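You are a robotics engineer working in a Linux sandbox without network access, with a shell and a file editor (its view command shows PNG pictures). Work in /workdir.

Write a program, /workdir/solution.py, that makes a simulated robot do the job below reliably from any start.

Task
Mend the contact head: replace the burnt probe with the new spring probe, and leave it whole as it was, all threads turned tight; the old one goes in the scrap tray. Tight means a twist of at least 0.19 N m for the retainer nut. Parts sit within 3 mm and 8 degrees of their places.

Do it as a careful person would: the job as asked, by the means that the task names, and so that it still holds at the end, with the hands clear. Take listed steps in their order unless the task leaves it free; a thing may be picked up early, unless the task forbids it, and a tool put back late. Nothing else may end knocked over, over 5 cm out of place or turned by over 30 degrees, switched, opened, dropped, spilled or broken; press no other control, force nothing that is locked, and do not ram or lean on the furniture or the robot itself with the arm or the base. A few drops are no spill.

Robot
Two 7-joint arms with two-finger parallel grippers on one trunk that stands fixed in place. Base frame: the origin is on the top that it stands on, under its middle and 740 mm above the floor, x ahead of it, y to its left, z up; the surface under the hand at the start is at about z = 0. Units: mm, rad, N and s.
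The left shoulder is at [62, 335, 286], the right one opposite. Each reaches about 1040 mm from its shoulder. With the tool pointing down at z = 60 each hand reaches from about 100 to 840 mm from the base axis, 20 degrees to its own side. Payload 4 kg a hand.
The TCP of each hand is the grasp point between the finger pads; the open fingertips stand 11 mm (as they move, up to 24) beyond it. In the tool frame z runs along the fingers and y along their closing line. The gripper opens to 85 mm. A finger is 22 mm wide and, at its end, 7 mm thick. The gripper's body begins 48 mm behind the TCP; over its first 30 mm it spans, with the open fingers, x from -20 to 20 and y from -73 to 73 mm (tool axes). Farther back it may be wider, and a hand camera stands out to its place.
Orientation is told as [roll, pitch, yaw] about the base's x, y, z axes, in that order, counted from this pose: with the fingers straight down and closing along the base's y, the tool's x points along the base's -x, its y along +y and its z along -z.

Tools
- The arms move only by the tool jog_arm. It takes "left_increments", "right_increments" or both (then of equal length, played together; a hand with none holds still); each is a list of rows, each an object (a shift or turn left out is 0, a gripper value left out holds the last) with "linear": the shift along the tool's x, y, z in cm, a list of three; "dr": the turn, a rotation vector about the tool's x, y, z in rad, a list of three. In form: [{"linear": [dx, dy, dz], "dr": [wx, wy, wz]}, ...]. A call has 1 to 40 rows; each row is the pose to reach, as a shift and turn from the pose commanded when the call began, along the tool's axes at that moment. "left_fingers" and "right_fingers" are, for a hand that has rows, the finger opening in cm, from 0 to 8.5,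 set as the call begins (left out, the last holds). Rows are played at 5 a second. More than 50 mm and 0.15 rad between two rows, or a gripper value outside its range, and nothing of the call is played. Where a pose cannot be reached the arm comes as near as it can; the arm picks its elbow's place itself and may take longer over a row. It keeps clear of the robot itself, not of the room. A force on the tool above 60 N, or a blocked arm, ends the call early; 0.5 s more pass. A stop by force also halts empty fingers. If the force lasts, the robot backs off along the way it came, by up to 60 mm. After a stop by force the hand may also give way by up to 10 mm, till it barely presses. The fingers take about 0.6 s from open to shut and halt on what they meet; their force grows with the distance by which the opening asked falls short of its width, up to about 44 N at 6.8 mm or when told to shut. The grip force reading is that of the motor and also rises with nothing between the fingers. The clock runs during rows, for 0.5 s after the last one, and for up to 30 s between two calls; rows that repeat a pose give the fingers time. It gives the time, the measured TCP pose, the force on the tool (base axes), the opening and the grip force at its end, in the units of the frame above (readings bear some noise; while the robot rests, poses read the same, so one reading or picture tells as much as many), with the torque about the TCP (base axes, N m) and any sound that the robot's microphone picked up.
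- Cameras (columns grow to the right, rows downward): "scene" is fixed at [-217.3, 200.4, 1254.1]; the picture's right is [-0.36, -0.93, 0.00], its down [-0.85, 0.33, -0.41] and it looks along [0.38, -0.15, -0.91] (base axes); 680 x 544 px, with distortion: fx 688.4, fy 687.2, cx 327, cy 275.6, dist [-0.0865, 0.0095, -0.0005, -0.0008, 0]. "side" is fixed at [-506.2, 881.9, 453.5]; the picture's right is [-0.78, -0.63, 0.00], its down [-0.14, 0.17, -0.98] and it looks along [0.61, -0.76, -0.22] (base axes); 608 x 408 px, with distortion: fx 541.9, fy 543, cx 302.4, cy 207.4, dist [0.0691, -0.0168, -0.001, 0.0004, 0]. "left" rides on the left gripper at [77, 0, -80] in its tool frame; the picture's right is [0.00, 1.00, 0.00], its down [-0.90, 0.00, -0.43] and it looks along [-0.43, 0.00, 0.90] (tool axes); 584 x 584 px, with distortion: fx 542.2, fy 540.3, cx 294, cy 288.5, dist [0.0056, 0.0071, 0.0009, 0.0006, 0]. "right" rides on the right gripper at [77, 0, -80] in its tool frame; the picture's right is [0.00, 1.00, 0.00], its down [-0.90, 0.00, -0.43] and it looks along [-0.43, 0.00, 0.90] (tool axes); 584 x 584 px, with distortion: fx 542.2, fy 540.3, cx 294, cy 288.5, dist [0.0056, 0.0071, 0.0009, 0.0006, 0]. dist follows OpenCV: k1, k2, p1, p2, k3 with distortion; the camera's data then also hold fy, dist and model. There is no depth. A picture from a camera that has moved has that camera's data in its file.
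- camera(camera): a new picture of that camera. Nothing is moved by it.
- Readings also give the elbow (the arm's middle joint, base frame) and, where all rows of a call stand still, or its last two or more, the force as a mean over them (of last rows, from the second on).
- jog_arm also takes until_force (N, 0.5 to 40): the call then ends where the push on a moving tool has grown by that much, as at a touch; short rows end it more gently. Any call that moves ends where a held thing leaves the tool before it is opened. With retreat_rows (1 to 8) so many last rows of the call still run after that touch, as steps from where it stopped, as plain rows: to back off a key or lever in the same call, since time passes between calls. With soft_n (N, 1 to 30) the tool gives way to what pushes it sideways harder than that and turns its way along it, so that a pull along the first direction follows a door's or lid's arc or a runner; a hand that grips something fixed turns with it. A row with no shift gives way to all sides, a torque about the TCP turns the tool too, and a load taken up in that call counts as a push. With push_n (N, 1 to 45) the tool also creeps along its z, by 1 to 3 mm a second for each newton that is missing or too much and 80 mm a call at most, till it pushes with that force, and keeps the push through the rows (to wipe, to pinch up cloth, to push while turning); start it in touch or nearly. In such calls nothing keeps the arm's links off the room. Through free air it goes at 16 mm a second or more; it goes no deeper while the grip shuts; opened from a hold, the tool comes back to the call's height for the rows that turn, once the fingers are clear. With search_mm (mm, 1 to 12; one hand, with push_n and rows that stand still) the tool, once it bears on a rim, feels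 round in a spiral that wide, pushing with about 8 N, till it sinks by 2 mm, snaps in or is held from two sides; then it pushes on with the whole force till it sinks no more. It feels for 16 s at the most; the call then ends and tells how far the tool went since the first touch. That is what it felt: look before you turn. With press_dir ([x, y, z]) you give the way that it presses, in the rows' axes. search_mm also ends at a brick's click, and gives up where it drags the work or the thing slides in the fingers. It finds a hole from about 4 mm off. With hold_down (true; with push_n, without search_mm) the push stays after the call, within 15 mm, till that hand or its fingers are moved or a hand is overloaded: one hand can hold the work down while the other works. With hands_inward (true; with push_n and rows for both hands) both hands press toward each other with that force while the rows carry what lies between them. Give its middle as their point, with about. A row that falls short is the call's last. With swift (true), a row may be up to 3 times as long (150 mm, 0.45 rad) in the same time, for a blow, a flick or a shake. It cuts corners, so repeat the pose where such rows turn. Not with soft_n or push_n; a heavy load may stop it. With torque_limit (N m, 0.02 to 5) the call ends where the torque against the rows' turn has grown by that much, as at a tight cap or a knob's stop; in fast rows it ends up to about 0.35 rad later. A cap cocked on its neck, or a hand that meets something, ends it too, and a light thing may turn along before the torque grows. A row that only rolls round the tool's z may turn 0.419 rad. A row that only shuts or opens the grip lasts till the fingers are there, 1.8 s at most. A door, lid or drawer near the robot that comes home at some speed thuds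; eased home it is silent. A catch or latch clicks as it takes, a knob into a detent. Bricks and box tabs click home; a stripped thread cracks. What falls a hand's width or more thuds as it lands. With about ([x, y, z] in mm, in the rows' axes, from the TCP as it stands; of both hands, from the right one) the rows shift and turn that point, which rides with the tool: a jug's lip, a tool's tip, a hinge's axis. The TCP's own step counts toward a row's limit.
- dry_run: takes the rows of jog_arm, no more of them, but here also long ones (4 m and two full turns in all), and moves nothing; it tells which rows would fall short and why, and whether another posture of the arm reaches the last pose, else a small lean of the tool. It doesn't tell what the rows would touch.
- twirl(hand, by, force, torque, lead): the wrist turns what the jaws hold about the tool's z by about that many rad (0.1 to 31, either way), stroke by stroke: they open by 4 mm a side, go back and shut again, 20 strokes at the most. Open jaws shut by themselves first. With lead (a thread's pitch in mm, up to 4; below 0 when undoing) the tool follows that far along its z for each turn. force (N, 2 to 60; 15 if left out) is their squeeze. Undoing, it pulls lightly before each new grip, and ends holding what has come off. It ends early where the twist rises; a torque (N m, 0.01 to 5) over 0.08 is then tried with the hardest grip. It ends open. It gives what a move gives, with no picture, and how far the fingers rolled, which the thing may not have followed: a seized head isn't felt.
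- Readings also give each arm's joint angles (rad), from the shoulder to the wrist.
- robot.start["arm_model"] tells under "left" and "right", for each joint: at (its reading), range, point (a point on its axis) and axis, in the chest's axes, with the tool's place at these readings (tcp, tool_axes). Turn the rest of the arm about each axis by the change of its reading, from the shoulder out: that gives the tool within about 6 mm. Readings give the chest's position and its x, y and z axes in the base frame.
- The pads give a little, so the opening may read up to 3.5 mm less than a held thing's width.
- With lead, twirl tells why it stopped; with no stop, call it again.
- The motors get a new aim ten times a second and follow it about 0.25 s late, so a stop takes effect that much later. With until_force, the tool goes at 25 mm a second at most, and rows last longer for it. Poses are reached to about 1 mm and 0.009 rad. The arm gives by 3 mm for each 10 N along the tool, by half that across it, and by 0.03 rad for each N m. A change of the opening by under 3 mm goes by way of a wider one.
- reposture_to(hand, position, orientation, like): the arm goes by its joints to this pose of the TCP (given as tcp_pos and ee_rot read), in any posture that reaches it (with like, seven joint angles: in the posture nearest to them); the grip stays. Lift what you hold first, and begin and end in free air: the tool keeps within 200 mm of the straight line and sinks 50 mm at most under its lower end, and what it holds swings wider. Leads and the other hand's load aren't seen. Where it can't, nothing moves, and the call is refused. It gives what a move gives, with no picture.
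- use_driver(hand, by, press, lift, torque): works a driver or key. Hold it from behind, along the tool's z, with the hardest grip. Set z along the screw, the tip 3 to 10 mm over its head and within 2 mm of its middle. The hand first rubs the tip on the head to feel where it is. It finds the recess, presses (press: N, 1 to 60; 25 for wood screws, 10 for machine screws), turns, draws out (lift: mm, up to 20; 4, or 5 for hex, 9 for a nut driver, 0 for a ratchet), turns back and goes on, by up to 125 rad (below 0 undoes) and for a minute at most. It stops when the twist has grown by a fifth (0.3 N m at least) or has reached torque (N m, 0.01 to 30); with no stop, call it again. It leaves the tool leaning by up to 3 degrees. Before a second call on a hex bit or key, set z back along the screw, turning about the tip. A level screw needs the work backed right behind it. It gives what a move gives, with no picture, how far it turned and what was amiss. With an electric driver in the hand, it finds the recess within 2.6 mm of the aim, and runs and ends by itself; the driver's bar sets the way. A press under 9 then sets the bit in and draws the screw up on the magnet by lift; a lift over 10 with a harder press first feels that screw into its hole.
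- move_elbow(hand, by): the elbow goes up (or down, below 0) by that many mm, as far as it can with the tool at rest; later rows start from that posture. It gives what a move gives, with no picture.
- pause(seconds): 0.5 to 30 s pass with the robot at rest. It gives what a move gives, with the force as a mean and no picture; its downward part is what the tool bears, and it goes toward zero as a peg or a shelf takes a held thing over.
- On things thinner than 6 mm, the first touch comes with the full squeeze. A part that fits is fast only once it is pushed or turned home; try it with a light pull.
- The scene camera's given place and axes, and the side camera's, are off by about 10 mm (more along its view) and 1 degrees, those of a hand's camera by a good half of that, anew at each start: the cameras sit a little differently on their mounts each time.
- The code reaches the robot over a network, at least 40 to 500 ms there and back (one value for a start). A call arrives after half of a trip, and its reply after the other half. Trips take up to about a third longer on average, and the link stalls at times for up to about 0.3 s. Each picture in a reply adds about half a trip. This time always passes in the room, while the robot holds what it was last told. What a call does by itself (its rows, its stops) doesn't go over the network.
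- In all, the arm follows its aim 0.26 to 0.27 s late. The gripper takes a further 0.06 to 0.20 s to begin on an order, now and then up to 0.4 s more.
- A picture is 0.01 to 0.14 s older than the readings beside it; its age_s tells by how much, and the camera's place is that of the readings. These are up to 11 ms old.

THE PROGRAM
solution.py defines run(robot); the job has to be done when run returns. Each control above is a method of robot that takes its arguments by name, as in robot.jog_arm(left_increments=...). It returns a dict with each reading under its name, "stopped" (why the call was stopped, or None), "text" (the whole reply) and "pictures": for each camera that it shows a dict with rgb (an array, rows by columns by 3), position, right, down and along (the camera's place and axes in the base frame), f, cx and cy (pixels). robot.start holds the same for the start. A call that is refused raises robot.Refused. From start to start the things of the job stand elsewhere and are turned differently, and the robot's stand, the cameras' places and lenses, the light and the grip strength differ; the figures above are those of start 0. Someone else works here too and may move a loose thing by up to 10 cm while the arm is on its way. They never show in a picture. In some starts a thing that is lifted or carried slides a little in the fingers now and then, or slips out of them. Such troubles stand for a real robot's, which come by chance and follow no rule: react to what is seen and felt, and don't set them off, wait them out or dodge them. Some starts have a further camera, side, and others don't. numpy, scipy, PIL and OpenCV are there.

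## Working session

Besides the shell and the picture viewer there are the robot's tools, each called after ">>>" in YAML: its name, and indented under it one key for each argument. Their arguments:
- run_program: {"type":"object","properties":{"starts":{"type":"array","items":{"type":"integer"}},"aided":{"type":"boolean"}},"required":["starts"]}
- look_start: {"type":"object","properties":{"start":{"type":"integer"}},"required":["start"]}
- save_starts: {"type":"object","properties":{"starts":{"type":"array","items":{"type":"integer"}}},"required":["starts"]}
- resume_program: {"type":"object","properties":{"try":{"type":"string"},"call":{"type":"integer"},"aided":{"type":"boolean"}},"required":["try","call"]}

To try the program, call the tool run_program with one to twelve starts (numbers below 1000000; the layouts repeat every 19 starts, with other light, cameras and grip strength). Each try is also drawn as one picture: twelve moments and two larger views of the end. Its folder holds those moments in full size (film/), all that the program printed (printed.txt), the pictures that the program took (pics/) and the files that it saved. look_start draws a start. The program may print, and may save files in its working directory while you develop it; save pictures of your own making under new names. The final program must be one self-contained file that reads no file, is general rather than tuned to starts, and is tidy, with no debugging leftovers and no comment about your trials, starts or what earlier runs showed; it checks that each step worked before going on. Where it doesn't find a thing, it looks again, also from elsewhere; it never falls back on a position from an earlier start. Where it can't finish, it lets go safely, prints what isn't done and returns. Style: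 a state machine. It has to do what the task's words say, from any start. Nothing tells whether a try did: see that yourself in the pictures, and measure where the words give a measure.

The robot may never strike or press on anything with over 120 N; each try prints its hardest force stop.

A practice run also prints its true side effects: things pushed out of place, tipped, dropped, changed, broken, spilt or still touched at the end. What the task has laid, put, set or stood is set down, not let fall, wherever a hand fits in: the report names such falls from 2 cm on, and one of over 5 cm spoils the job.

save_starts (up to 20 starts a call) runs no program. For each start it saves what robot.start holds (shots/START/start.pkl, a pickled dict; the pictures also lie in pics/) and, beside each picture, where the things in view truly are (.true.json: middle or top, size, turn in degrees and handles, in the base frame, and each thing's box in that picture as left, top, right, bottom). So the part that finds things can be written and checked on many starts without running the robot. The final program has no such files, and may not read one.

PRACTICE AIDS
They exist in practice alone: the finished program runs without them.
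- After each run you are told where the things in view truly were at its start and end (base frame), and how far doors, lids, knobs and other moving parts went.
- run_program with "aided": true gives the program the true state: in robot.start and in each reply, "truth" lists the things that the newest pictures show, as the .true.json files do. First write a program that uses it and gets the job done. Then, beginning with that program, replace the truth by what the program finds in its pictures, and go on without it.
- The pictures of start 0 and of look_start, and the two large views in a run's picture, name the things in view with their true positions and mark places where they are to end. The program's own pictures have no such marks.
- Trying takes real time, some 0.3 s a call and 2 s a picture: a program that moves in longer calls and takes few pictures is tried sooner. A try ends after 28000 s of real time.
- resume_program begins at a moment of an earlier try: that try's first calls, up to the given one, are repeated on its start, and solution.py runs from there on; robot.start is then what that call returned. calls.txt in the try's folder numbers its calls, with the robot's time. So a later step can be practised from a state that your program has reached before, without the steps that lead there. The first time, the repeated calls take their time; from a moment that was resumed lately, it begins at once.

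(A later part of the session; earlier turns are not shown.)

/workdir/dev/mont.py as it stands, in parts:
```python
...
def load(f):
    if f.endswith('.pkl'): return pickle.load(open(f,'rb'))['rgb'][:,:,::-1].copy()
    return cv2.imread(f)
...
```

View /workdir/v/m.png

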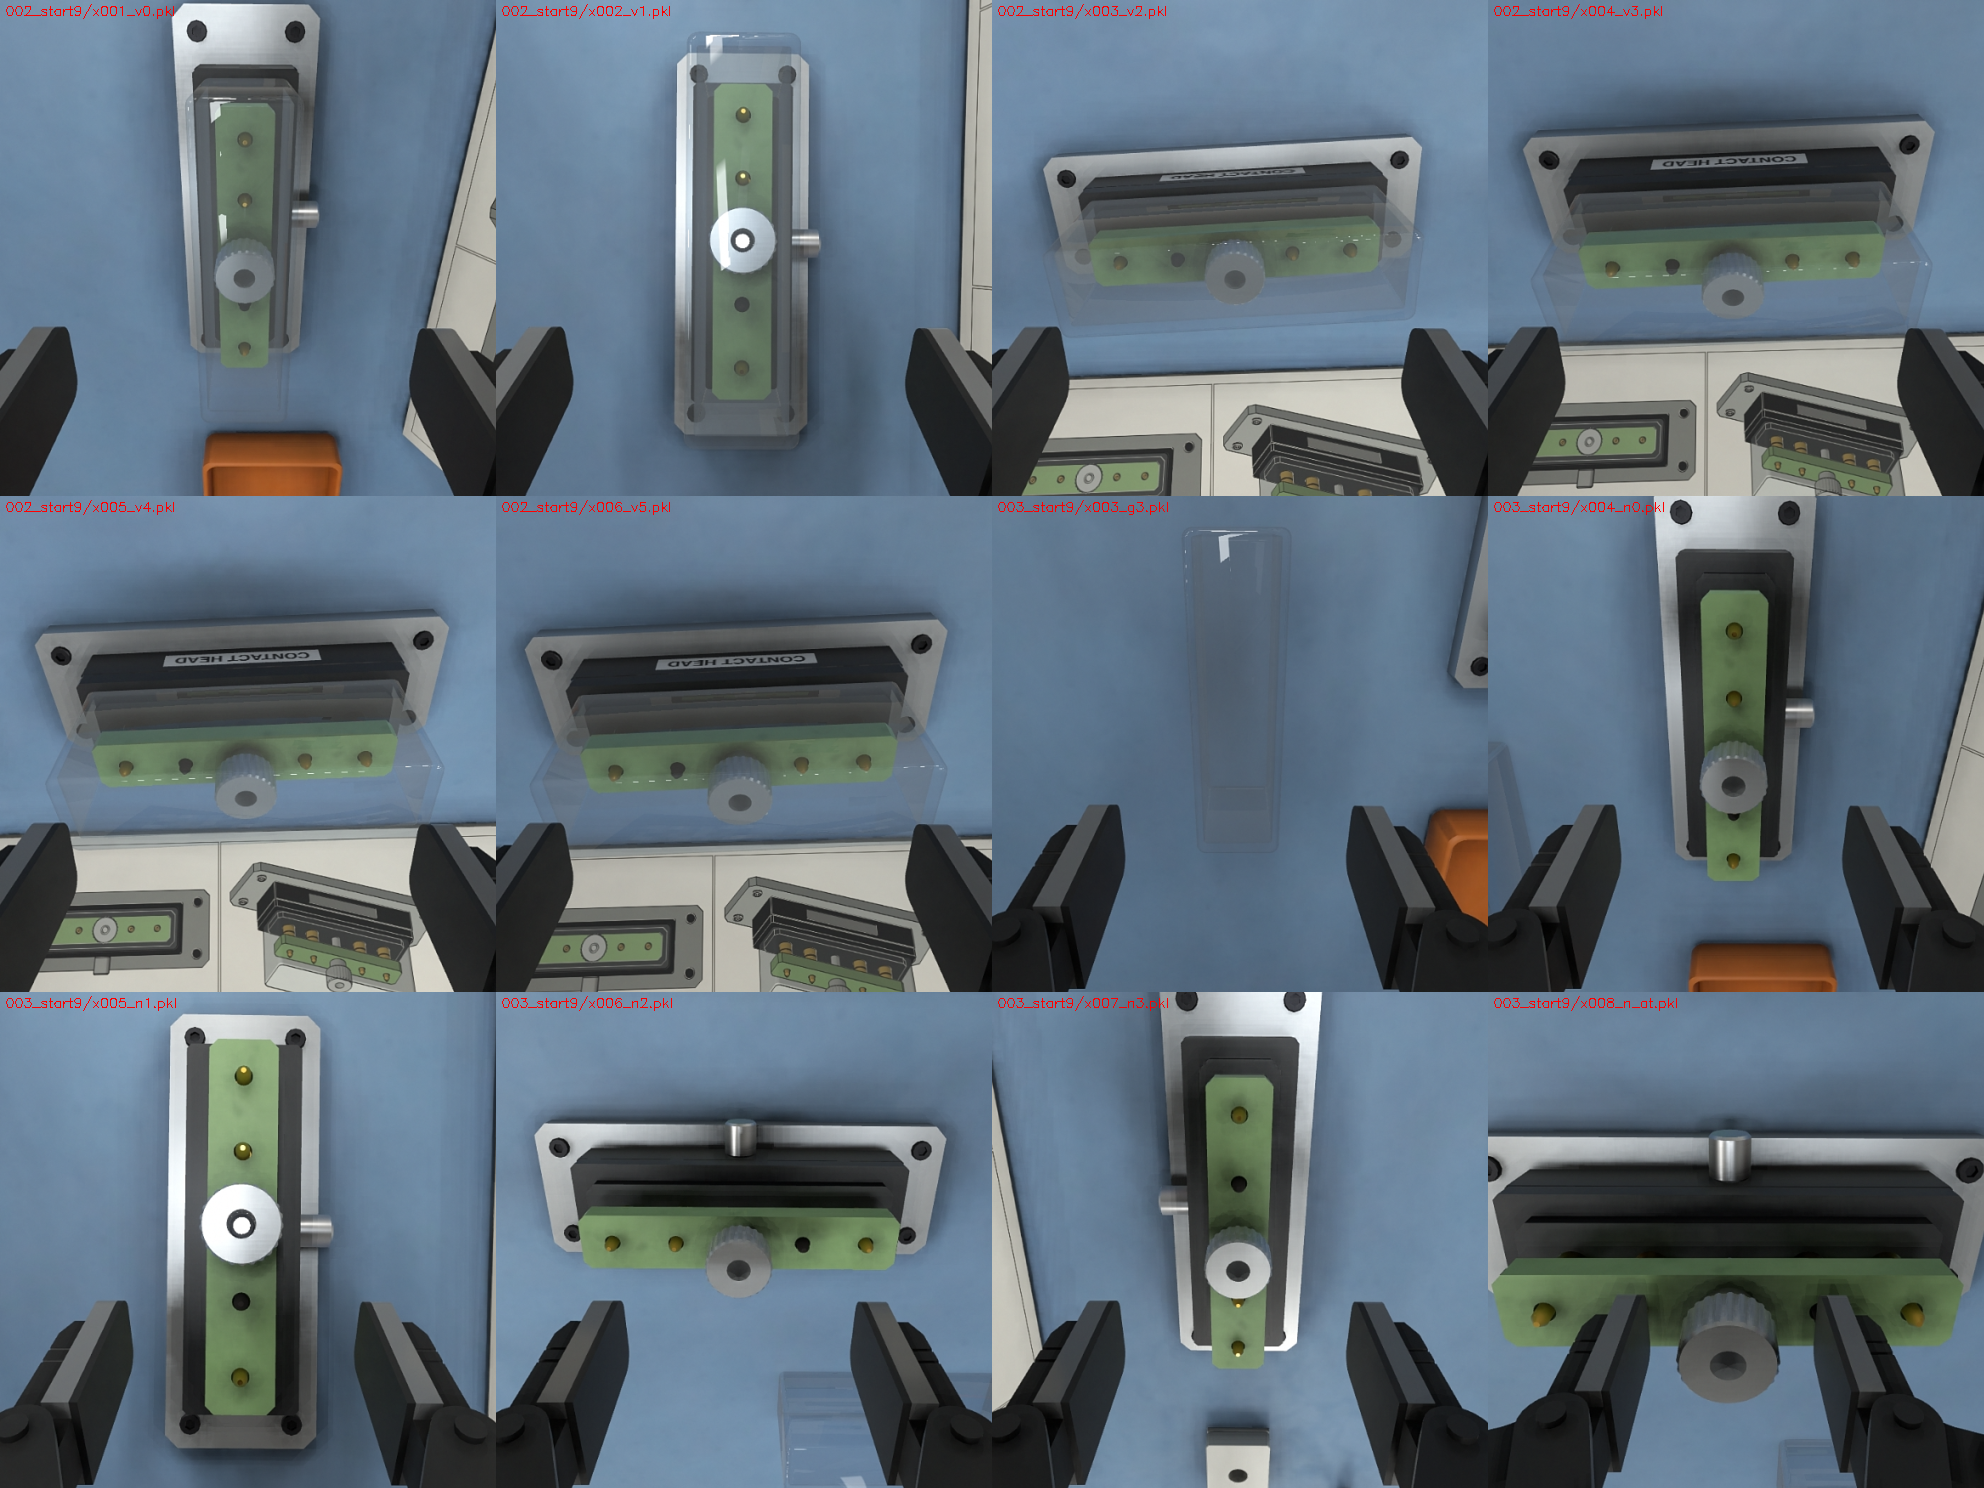

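View /workdir/v/m2.png

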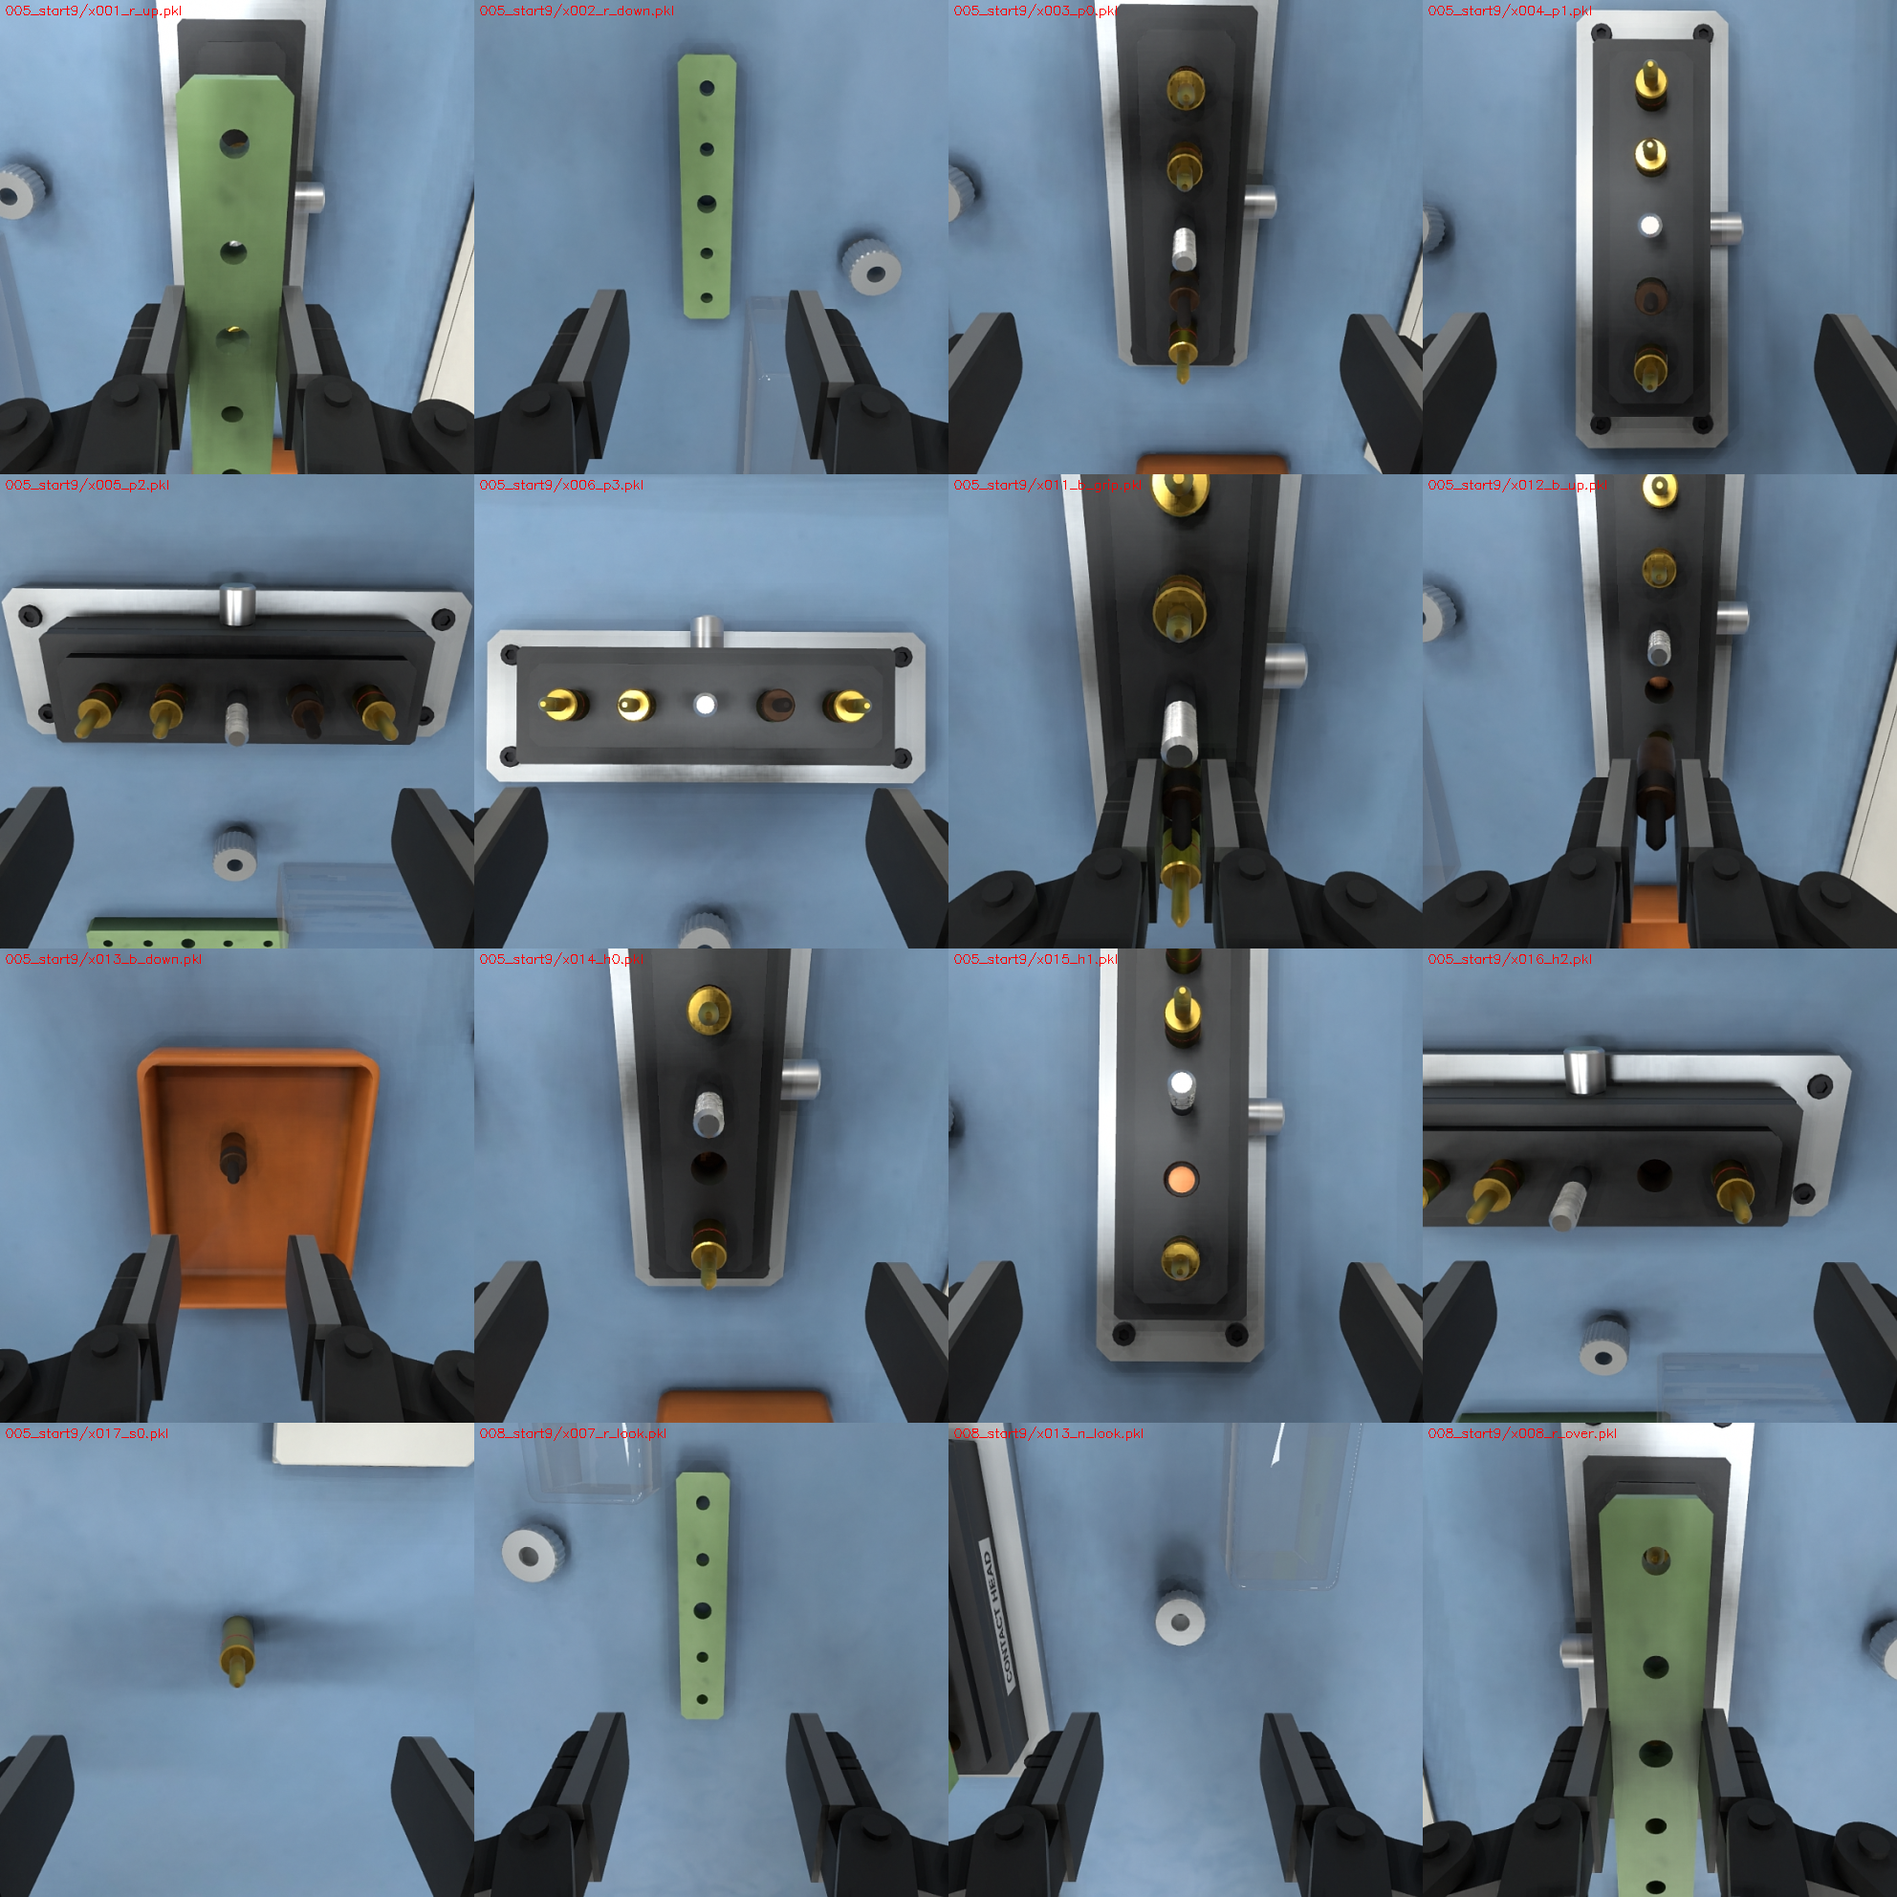

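```bash
cd /workdir; cat > /tmp/t.py <<'E'
import pickle, json, glob, numpy as np
s=pickle.load(open('shots/0/start.pkl','rb'))
print([k for k in s]); print(json.dumps(s['arm_model'])[:2500])
for i in range(19):
    s=pickle.load(open(f'shots/{i}/start.pkl','rb'))
    T={}
    for f in glob.glob(f'shots/{i}/pics/*.true.json'):
        t=json.load(open(f)); t=t['things'] if isinstance(t,dict) else t
        for x in t:
            if 'centre' in x: T[x['name']]=x
    print(i,list(s['pictures']),'L',s['left_tcp_pos'],np.round(s['left_joint angles'],1),'R',s['right_tcp_pos'],np.round(s['right_joint angles'],1),'scene',np.round(s['pictures']['scene']['position']), s['pictures']['right']['rgb'].shape, round(s['pictures']['right']['f']))
    print('     ',{k:(v['centre'],v['yaw']) for k,v in T.items() if k in('leaflet','new spring probe','spring probe','new probe','scrap tray')})
print(T)
E
python3 /tmp/t.py
```

```text
['stopped', 'text', 'time', 'left_tcp_pos', 'left_ee_rot', 'left_force', 'left_moment', 'left_width', 'left_grasp_force', 'left_joint angles', 'left_elbow', 'right_tcp_pos', 'right_ee_rot', 'right_force', 'right_moment', 'right_width', 'right_grasp_force', 'right_joint angles', 'right_elbow', 'chest position', 'chest axes', 'pictures', 'arm_model']
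{"left": {"at": [0.28746, 0.03508, -0.25482, 1.63921, 0.0089, 1.46835, 2.59845], "range": [[-3.05433, 3.05433], [-2.19911, 2.19911], [-3.05433, 3.05433], [0.03491, 2.53073], [-3.05433, 3.05433], [-2.04204, 2.04204], [-3.05433, 3.05433]], "point": [[60.0, 330.0, -128.3], [61.5, 335.2, 0.0], [70.4, 339.2, 210.3], [74.2, 331.6, 420.6], [248.4, 219.0, 399.3], [338.6, 164.4, 388.5], [338.5, 164.3, 221.0]], "axis": [[0.0, 0.0, -1.0], [0.2836, 0.959, 0.0], [0.0337, -0.01, 0.9994], [0.5159, 0.8566, -0.0089], [0.8517, -0.514, -0.1023], [0.5167, 0.8562, 0.0], [0.0, 0.0, -1.0]], "slides": [false, false, false, false, false, false, false], "tcp": [338.5, 164.3, 79.0], "tool_axes": [[-1.0, -0.0001, 0.0], [-0.0001, 1.0, 0.0], [0.0, 0.0, -1.0]]}, "right": {"at": [0.06231, 0.39898, -0.62657, 1.53484, 0.24016, 1.28543, 2.42217], "range": [[-3.05433, 3.05433], [-2.19911, 2.19911], [-3.05433, 3.05433], [0.03491, 2.53073], [-3.05433, 3.05433], [-2.04204, 2.04204], [-3.05433, 3.05433]], "point": [[60.0, -330.0, -128.3], [60.3, -335.4, 0.0], [142.3, -336.6, 193.9], [220.1, -326.6, 389.2], [366.8, -189.9, 332.0], [443.2, -122.8, 302.2], [443.1, -122.7, 134.7]], "axis": [[0.0, 0.0, 1.0], [-0.0623, 0.9981, 0.0], [-0.3878, -0.0242, -0.9214], [-0.5898, 0.7748, 0.2278], [-0.7218, -0.6322, 0.2814], [-0.659, 0.7522, -0.0004], [-0.0003, 0.0003, 1.0]], "slides": [false, false, false, false, false, false, false], "tcp": [443.2, -122.7, -7.3], "tool_axes": [[-1.0, 0.0, -0.0003], [0.0, 1.0, -0.0003], [0.0003, -0.0003, -1.0]]}}
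0 ['scene', 'right', 'left', 'side'] L [338.5, 164.2, 364.6] [ 0.3  0.  -0.3  1.6  0.   1.5  2.6] R [443.2, -122.8, 278.4] [ 0.1  0.4 -0.6  1.5  0.2  1.3  2.4] scene [-217.  200. 1254.] (584, 584, 3) 542
      {'spring probe': ([190.0, -22.0, 55.0], -90.0), 'leaflet': ([479.0, 150.0, 133.0], -84.0), 'scrap tray': ([210.0, -220.0, 15.0], -90.0)}
1 ['scene', 'right', 'left', 'side'] L [396.2, 448.1, 361.8] [ 0.1  0.1  0.5  1.6 -0.   1.5 -2.7] R [376.1, 9.1, 302.9] [ 0.8  0.4 -0.   1.4  0.   1.4  2.3] scene [-239. -406. 1167.] (584, 584, 3) 542
      {'spring probe': ([290.0, 78.0, 55.0], -90.0), 'leaflet': ([503.0, 122.0, 133.0], -84.0), 'scrap tray': ([310.0, -120.0, 15.0], -90.0)}
2 ['scene', 'right', 'left', 'side'] L [443.8, 120.1, 293.4] [ 0.2  0.4 -0.5  1.5  0.2  1.3  2.5] R [490.3, -234.6, 283.0] [-0.4  0.6 -1.1  1.5  0.5  1.4  2.5] scene [366. -24. 974.] (584, 584, 3) 542
      {'spring probe': ([240.0, -72.0, 55.0], -90.0), 'leaflet': ([468.0, -86.0, 133.0], -77.0), 'scrap tray': ([260.0, -270.0, 15.0], -90.0)}
3 ['scene', 'right', 'left', 'side'] L [355.5, 122.8, 370.8] [ 0.2  0.1 -0.4  1.5  0.1  1.5  2.5] R [425.6, -174.5, 344.5] [-0.2  0.3 -0.8  1.5  0.2  1.5  2.5] scene [1177. -598.  523.] (584, 584, 3) 542
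      {'spring probe': ([622.0, -10.0, 55.0], 0.0), 'leaflet': ([537.0, 199.0, 133.0], 1.0)}
4 ['scene', 'right', 'left', 'side'] L [416.0, 195.8, 325.7] [-0.2  0.2 -0.7  1.6  0.2  1.4  2.6] R [348.9, -140.2, 386.7] [ 0.2  0.1 -0.5  1.5  0.   1.5  2.5] scene [ 690. -232.  949.] (584, 584, 3) 542
      {'spring probe': ([622.0, -10.0, 55.0], 0.0), 'leaflet': ([683.0, 231.0, 133.0], 6.0)}
5 ['scene', 'right', 'left', 'side'] L [543.2, -14.8, 281.1] [ 0.5  0.7 -0.2  0.9  0.2  1.5  2.4] R [387.7, -492.9, 380.8] [ 0.1  0.1  0.6  1.5 -0.1  1.5 -2.6] scene [ 402. -172.  959.] (584, 584, 3) 542
      {'spring probe': ([327.0, -270.0, 55.0], -45.0), 'leaflet': ([504.0, -53.0, 133.0], -41.0), 'scrap tray': ([481.0, -396.0, 15.0], -45.0)}
6 ['scene', 'right', 'left', 'side'] L [416.7, 194.1, 336.8] [-0.   0.2 -0.5  1.6  0.1  1.4  2.7] R [433.2, -153.9, 309.7] [-0.1  0.3 -0.8  1.5  0.2  1.4  2.5] scene [ 714. -404. 1227.] (584, 584, 3) 542
      {'spring probe': ([522.0, -10.0, 55.0], 0.0), 'leaflet': ([596.0, 232.0, 133.0], 17.0), 'scrap tray': ([720.0, 10.0, 15.0], 0.0)}
7 ['scene', 'right', 'left', 'side'] L [536.2, 362.7, 311.4] [ 0.5  0.5  0.9  1.3 -0.4  1.5 -2.7] R [429.9, -163.5, 361.2] [-0.2  0.3 -0.8  1.4  0.2  1.5  2.5] scene [-233. -439. 1168.] (584, 584, 3) 542
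      {'spring probe': ([310.0, 0.0, 23.0], -88.0), 'leaflet': ([561.0, 195.0, 133.0], -89.0), 'scrap tray': ([260.0, -170.0, 15.0], -90.0)}
8 ['scene', 'right', 'left', 'side'] L [453.2, 414.6, 358.5] [ 0.1  0.2  0.4  1.5 -0.1  1.5 -2.8] R [447.2, -107.4, 285.7] [ 0.1  0.4 -0.6  1.5  0.2  1.3  2.4] scene [-429.  524.  778.] (584, 584, 3) 542
      {'spring probe': ([240.0, 28.0, 55.0], -90.0), 'leaflet': ([511.0, -33.0, 133.0], -79.0), 'scrap tray': ([260.0, -170.0, 15.0], -90.0)}
9 ['scene', 'right', 'left', 'side'] L [413.4, 201.1, 363.4] [-0.2  0.2 -0.7  1.5  0.1  1.5  2.7] R [427.5, -169.8, 283.5] [-0.2  0.3 -0.8  1.6  0.3  1.3  2.5] scene [ 453.   62. 1015.] (584, 584, 3) 542
      {'spring probe': ([522.0, -10.0, 55.0], 0.0), 'leaflet': ([445.0, 209.0, 133.0], -1.0), 'scrap tray': ([720.0, 10.0, 15.0], 0.0)}
10 ['scene', 'right', 'left', 'side'] L [349.1, 140.8, 384.8] [ 0.2  0.1 -0.5  1.5  0.   1.5  2.5] R [440.2, -133.6, 340.3] [-0.   0.4 -0.7  1.4  0.2  1.5  2.5] scene [-10. 130. 983.] (584, 584, 3) 542
      {'spring probe': ([290.0, -22.0, 55.0], -90.0), 'scrap tray': ([310.0, -220.0, 15.0], -90.0), 'leaflet': ([597.0, 101.0, 133.0], -92.0)}
11 ['scene', 'right', 'left', 'side'] L [418.0, 191.4, 313.0] [-0.1  0.2 -0.6  1.6  0.1  1.3  2.6] R [390.1, -243.8, 386.8] [-0.8  0.4 -1.6  1.5  0.4  1.6  2.4] scene [-170. -394.  884.] (584, 584, 3) 542
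      {'spring probe': ([240.0, -72.0, 55.0], -90.0), 'leaflet': ([488.0, -105.0, 133.0], -104.0), 'scrap tray': ([260.0, -270.0, 15.0], -90.0)}
12 ['scene', 'right', 'left', 'side'] L [464.2, 282.6, 287.5] [-0.2  0.3 -0.4  1.6  0.1  1.3  2.9] R [444.2, -119.2, 322.1] [ 0.1  0.4 -0.6  1.4  0.2  1.4  2.4] scene [ 22. 128. 987.] (584, 584, 3) 542
      {'spring probe': ([290.0, -22.0, 55.0], -90.0), 'leaflet': ([511.0, -79.0, 133.0], -98.0), 'scrap tray': ([310.0, -220.0, 15.0], -90.0)}
13 ['scene', 'right', 'left', 'side'] L [385.6, 251.0, 382.9] [ 2.2 -0.6  1.2  1.6  0.6  1.7  2.2] R [433.6, -152.9, 343.3] [-0.1  0.3 -0.7  1.4  0.2  1.5  2.5] scene [-49. 141. 961.] (584, 584, 3) 542
      {'spring probe': ([190.0, -22.0, 55.0], -90.0), 'leaflet': ([479.0, -21.0, 133.0], -89.0), 'scrap tray': ([210.0, -220.0, 15.0], -90.0)}
14 ['scene', 'right', 'left', 'side'] L [459.0, 414.1, 356.9] [ 0.6  0.3  1.1  1.5 -0.3  1.5 -2.6] R [454.0, -71.5, 378.1] [ 0.4  0.4 -0.2  1.1  0.1  1.6  2.5] scene [  56.   48. 1030.] (584, 584, 3) 542
      {'spring probe': ([197.0, 127.0, 23.0], -30.0), 'leaflet': ([538.0, 230.0, 133.0], -76.0), 'scrap tray': ([310.0, -120.0, 15.0], -90.0)}
15 ['scene', 'right', 'left', 'side'] L [364.0, 95.1, 374.9] [ 0.4  0.2 -0.4  1.4  0.1  1.5  2.4] R [472.8, -267.9, 308.3] [-0.5  0.4 -1.   1.5  0.4  1.4  2.6] scene [ 599. -156. 1013.] (584, 584, 3) 542
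      {'spring probe': ([522.0, -10.0, 55.0], 0.0), 'leaflet': ([401.0, 166.0, 133.0], -4.0)}
16 ['scene', 'right', 'left', 'side'] L [406.0, 215.2, 314.9] [-0.7  0.5 -1.5  1.6  0.5  1.5  2.3] R [453.0, -78.4, 321.1] [ 0.4  0.4 -0.3  1.3  0.1  1.4  2.5] scene [149.  74. 935.] (584, 584, 3) 542
      {'spring probe': ([367.0, 124.0, 23.0], 146.0), 'leaflet': ([500.0, 2.0, 133.0], -92.0), 'scrap tray': ([260.0, -170.0, 15.0], -90.0)}
17 ['scene', 'right', 'left', 'side'] L [449.1, 306.2, 319.6] [-0.8  0.5 -1.4  1.6  0.5  1.5  2.5] R [440.9, -130.9, 287.1] [ 0.   0.4 -0.6  1.5  0.2  1.3  2.4] scene [-48. -37. 952.] (584, 584, 3) 542
      {'spring probe': ([369.0, 85.0, 23.0], 87.0), 'leaflet': ([536.0, 68.0, 133.0], -83.0), 'scrap tray': ([260.0, -170.0, 15.0], -90.0)}
18 ['scene', 'right', 'left', 'side'] L [435.6, 147.4, 308.4] [-0.1  0.4 -0.7  1.5  0.2  1.4  2.5] R [481.2, -252.8, 304.6] [-0.6  0.6 -1.3  1.5  0.6  1.5  2.4] scene [ 659. -282.  936.] (584, 584, 3) 542
      {'spring probe': ([522.0, -10.0, 55.0], 0.0), 'leaflet': ([474.0, 211.0, 133.0], 11.0), 'scrap tray': ([720.0, 10.0, 15.0], 0.0)}
{'spring probe': {'name': 'spring probe', 'centre': [522.0, -10.0, 55.0], 'size': [12.0, 12.0, 46.0], 'yaw': 0.0, 'tilt': 0, 'foot_top_z': [32.0, 78.0], 'box': [43, 292, 74, 320]}, 'probe retainer': {'name': 'probe retainer', 'centre': [470.0, -10.0, 67.0], 'size': [130.0, 24.0, 10.0], 'yaw': 0.0, 'tilt': 0, 'foot_top_z': [62.0, 72.0], 'box': [-5, 123, 76, 331]}, 'retainer nut': {'name': 'retainer nut', 'centre': [470.0, -10.0, 83.0], 'size': [25.0, 25.0, 23.0], 'yaw': 0.0, 'tilt': 0, 'foot_top_z': [72.0, 95.0], 'box': [-5, 223, 47, 271]}, 'probe guard': {'name': 'probe guard', 'centre': [470.0, -10.0, 71.0], 'size': [146.0, 40.0, 62.0], 'yaw': 0.0, 'tilt': 0, 'foot_top_z':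 [40.0, 102.0], 'box': [-5, 105, 100, 366]}, 'burnt probe': {'name': 'burnt probe', 'centre': [496.0, -10.0, 55.0], 'size': [12.0, 12.0, 46.0], 'yaw': 0.0, 'tilt': 0, 'foot_top_z': [32.0, 78.0], 'box': [35, 255, 68, 283]}, 'leaflet': {'name': 'leaflet', 'centre': [474.0, 211.0, 133.0], 'size': [420.0, 193.0, 265.0], 'yaw': 11.0, 'tilt': 0, 'foot_top_z': [0.0, 265.0], 'box': [194, -10, 595, 588]}, 'spares block': {'name': 'spares block', 'centre': [260.0, -10.0, 8.0], 'size': [60.0, 44.0, 16.0], 'yaw': 0.0, 'tilt': 0, 'foot_top_z': [0.0, 16.0]}, 'scrap tray': {'name': 'scrap tray', 'centre': [720.0, 10.0, 15.0], 'size': [130.0, 100.0, 30.0], 'yaw': 0.0, 'tilt': 0, 'foot_top_z': [0.0, 30.0], 'box': [72, 412, 201, 545]}}
```

```bash
cd /workdir; grep -A14 "twirl" runs/008_start9/printed.txt | cut -c1-420 | head -70; tail -5 runs/008_start9/calls.txt | cut -c1-300; ls runs/008_start9
```

```text
--- twirl {'hand': 'right', 'by': 31, 'force': 15, 'lead': 1.25, 'torque': 0.3} pics [] real 63.1
time: 584.5
left_tcp_pos: [413.4, 201.1, 363.3]
left_ee_rot: [0.0, 0.0, 0.0]
left_force: [-0.3, -0.2, 0.9]
left_mean force: [0.05, 0.03, -0.03]
left_moment: [0.01, -0.01, 0.0]
left_width: 85.4
left_grasp_force: 0.1
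left_joint angles: [-0.19, 0.204, -0.67, 1.496, 0.127, 1.485, 2.662]
left_elbow: [138.3, 353.1, 697.3]
right_tcp_pos: [469.7, -9.9, 109.6]
right_ee_rot: [-0.014, -0.009, 0.356]
right_force: [-0.9, -0.7, 0.6]
right_mean force: [0.11, -0.03, -0.25]
--
--- twirl {'hand': 'right', 'by': 31, 'force': 15, 'lead': 1.25, 'torque': 0.3} pics [] real 84.6
time: 655.9
left_tcp_pos: [413.4, 201.1, 363.3]
left_ee_rot: [0.0, 0.0, 0.0]
left_force: [-0.2, 0.2, -0.1]
left_mean force: [-0.07, 0.03, 0.14]
left_moment: [0.01, -0.02, 0.02]
left_width: 85.4
left_grasp_force: 0.0
left_joint angles: [-0.19, 0.204, -0.67, 1.496, 0.127, 1.485, 2.662]
left_elbow: [138.3, 353.1, 697.3]
right_tcp_pos: [469.7, -10.0, 107.0]
right_ee_rot: [-0.009, 0.005, 0.356]
right_force: [0.3, 0.0, 0.8]
right_mean force: [0.17, 0.08, -0.12]
--
--- twirl {'hand': 'right', 'by': 31, 'force': 15, 'lead': 1.25, 'torque': 0.3} pics [] real 49.0
time: 694.0
left_tcp_pos: [413.4, 201.1, 363.3]
left_ee_rot: [0.0, 0.0, 0.0]
left_force: [0.2, -0.3, 0.7]
left_mean force: [-0.03, 0.08, -0.06]
left_moment: [-0.02, 0.02, -0.01]
left_width: 85.4
left_grasp_force: 0.0
left_joint angles: [-0.19, 0.204, -0.67, 1.496, 0.127, 1.485, 2.662]
left_elbow: [138.3, 353.1, 697.3]
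right_tcp_pos: [469.7, -10.1, 105.9]
right_ee_rot: [0.007, 0.003, 3.132]
right_force: [-0.6, 0.7, 0.0]
right_mean force: [-0.11, -0.11, -0.11]
223 655.9 s twirl
224 656.1 s camera
225 694.0 s twirl
226 694.3 s camera
227 694.8 s camera
calls.txt
film
film.png
pics
printed.txt
solution.py
x000_s_at.pkl
x001_s_up.pkl
x002_s_over.pkl
x003_s_over.pkl
x004_s_over.pkl
x005_s_over.pkl
x006_s_in.pkl
x007_r_look.pkl
x008_r_over.pkl
x009_r_over.pkl
x010_r_over.pkl
x011_r_over.pkl
x012_r_in.pkl
x013_n_look.pkl
x014_n_over.pkl
x015_n_over.pkl
x016_n_over.pkl
x017_n_over.pkl
x018_n_in.pkl
```

```bash
mkdir -p /workdir/src; cd /workdir; python3 dev/mont.py shots/0/pics/000_side.png shots/3/pics/000_side.png shots/5/pics/000_side.png shots/8/pics/000_side.png shots/9/pics/000_side.png shots/11/pics/000_side.png shots/2/pics/000_side.png shots/16/pics/000_side.png shots/14/pics/000_side.png -c 3 -s 1.0; cat runs/007_start7/printed.txt | cut -c1-260 | tail -20
```

```text
move->[ 330 -150  300] right t 3.6 p [330.5, -150.5, 299.8] rot [-0.002, -0.002, -1.568] F [0.0, 0.1, -0.1] M [0.0, -0.02, -0.03] w 85.2 g 0.0 q [0.005, 0.098, -0.63, 1.803, 0.059, 1.264, 0.923] stop None
move->[400 220 400] left t 7.3 p [399.6, 219.2, 401.3] rot [0.005, 0.001, -1.571] F [0.2, -0.4, -0.5] M [0.02, -0.02, 0.04] w 85.5 g 0.0 q [0.785, 0.096, 0.536, 1.466, -0.047, 1.588, -1.822] stop None
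[330.         137.84938347 491.92842858]
move->[330.  137.8 491.9] left t 10.0 p [330.8, 138.3, 492.1] rot [-0.007, -1.0, -1.567] F [0.1, 0.3, 0.6] M [0.01, 0.0, 0.0] w 85.5 g 0.1 q [0.642, -0.134, 0.784, 1.81, -0.892, 1.599, -1.388] stop None
move->[ 330 -150  300] right t 11.7 p [329.5, -150.0, 299.8] rot [0.0, 0.002, -1.567] F [-0.1, -0.5, 0.2] M [-0.01, 0.0, -0.02] w 85.2 g 0.0 q [0.002, 0.091, -0.63, 1.808, 0.054, 1.258, 0.927] stop None
move->[ 330 -150  300] right t 16.6 p [329.7, -149.2, 300.5] rot [0.0, -0.002, -0.004] F [0.2, 0.4, 0.4] M [0.0, -0.01, 0.01] w 85.2 g 0.0 q [-0.098, 0.105, -0.75, 1.803, 0.077, 1.262, 2.464] stop None
move->[ 330 -150  300] right t 18.9 p [329.7, -150.6, 299.4] rot [0.0, -0.002, 0.004] F [-1.0, -0.5, -0.5] M [-0.01, -0.01, 0.0] w 12.2 g 0.0 q [-0.103, 0.103, -0.75, 1.806, 0.075, 1.258, 2.477] stop None
move->[ 330 -150  300] right t 23.7 p [331.0, -149.6, 300.3] rot [-0.002, 0.0, -1.571] F [0.5, 0.6, 0.6] M [0.01, 0.03, 0.03] w 12.2 g 0.0 q [0.035, 0.094, -0.595, 1.801, 0.054, 1.264, 0.927] stop None
move->[ 330 -150  300] right t 28.6 p [329.4, -149.9, 300.2] rot [0.0, 0.0, 3.139] F [-0.2, -0.4, -0.6] M [0.0, 0.0, -0.04] w 40.3 g 0.1 q [0.148, 0.08, -0.469, 1.81, 0.038, 1.262, -0.632] stop None
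move->[400 220 400] left t 31.9 p [400.1, 220.2, 398.9] rot [-0.002, -0.005, -1.569] F [0.3, 0.1, -1.4] M [0.02, -0.02, -0.01] w 85.5 g 0.1 q [0.763, 0.099, 0.525, 1.47, -0.056, 1.585, -1.813] stop None
move->[330 280 400] left t 35.7 p [330.0, 279.3, 399.9] rot [0.002, 0.002, 3.14] F [-0.4, -0.1, 0.1] M [0.01, 0.02, 0.0] w 85.5 g 0.0 q [0.822, -0.131, 0.548, 1.665, 0.066, 1.587, -0.274] stop None
move->[ 330 -200  300] right t 37.0 p [329.5, -200.1, 298.9] rot [-0.002, 0.0, 3.138] F [-0.4, -0.1, 0.2] M [-0.02, 0.0, 0.01] w 40.3 g 0.0 q [0.051, 0.012, -0.394, 1.878, 0.003, 1.251, -0.449] stop None
move->[ 330 -150  200] right t 39.1 p [330.7, -150.5, 200.1] rot [0.002, -0.599, 2.766] F [0.7, 1.2, 0.0] M [0.01, 0.01, 0.04] w 40.3 g 0.1 q [-0.003, 0.545, -0.387, 1.735, -0.202, 1.353, -0.663] stop None
move->[ 330 -150  200] right t 42.2 p [329.7, -150.4, 200.8] rot [0.0, -0.597, -2.623] F [0.5, -0.6, -0.3] M [0.01, 0.03, -0.03] w 40.3 g 0.1 q [0.243, 0.667, -0.524, 1.552, 0.176, 1.592, -0.298] stop None
move->[ 330 -150  200] right t 46.2 p [330.1, -150.2, 199.1] rot [0.007, -0.6, 2.154] F [-0.1, 0.0, -0.2] M [-0.03, -0.02, 0.0] w 40.3 g 0.0 q [-0.134, 0.384, -0.295, 1.995, -0.483, 1.103, -0.848] stop None
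```

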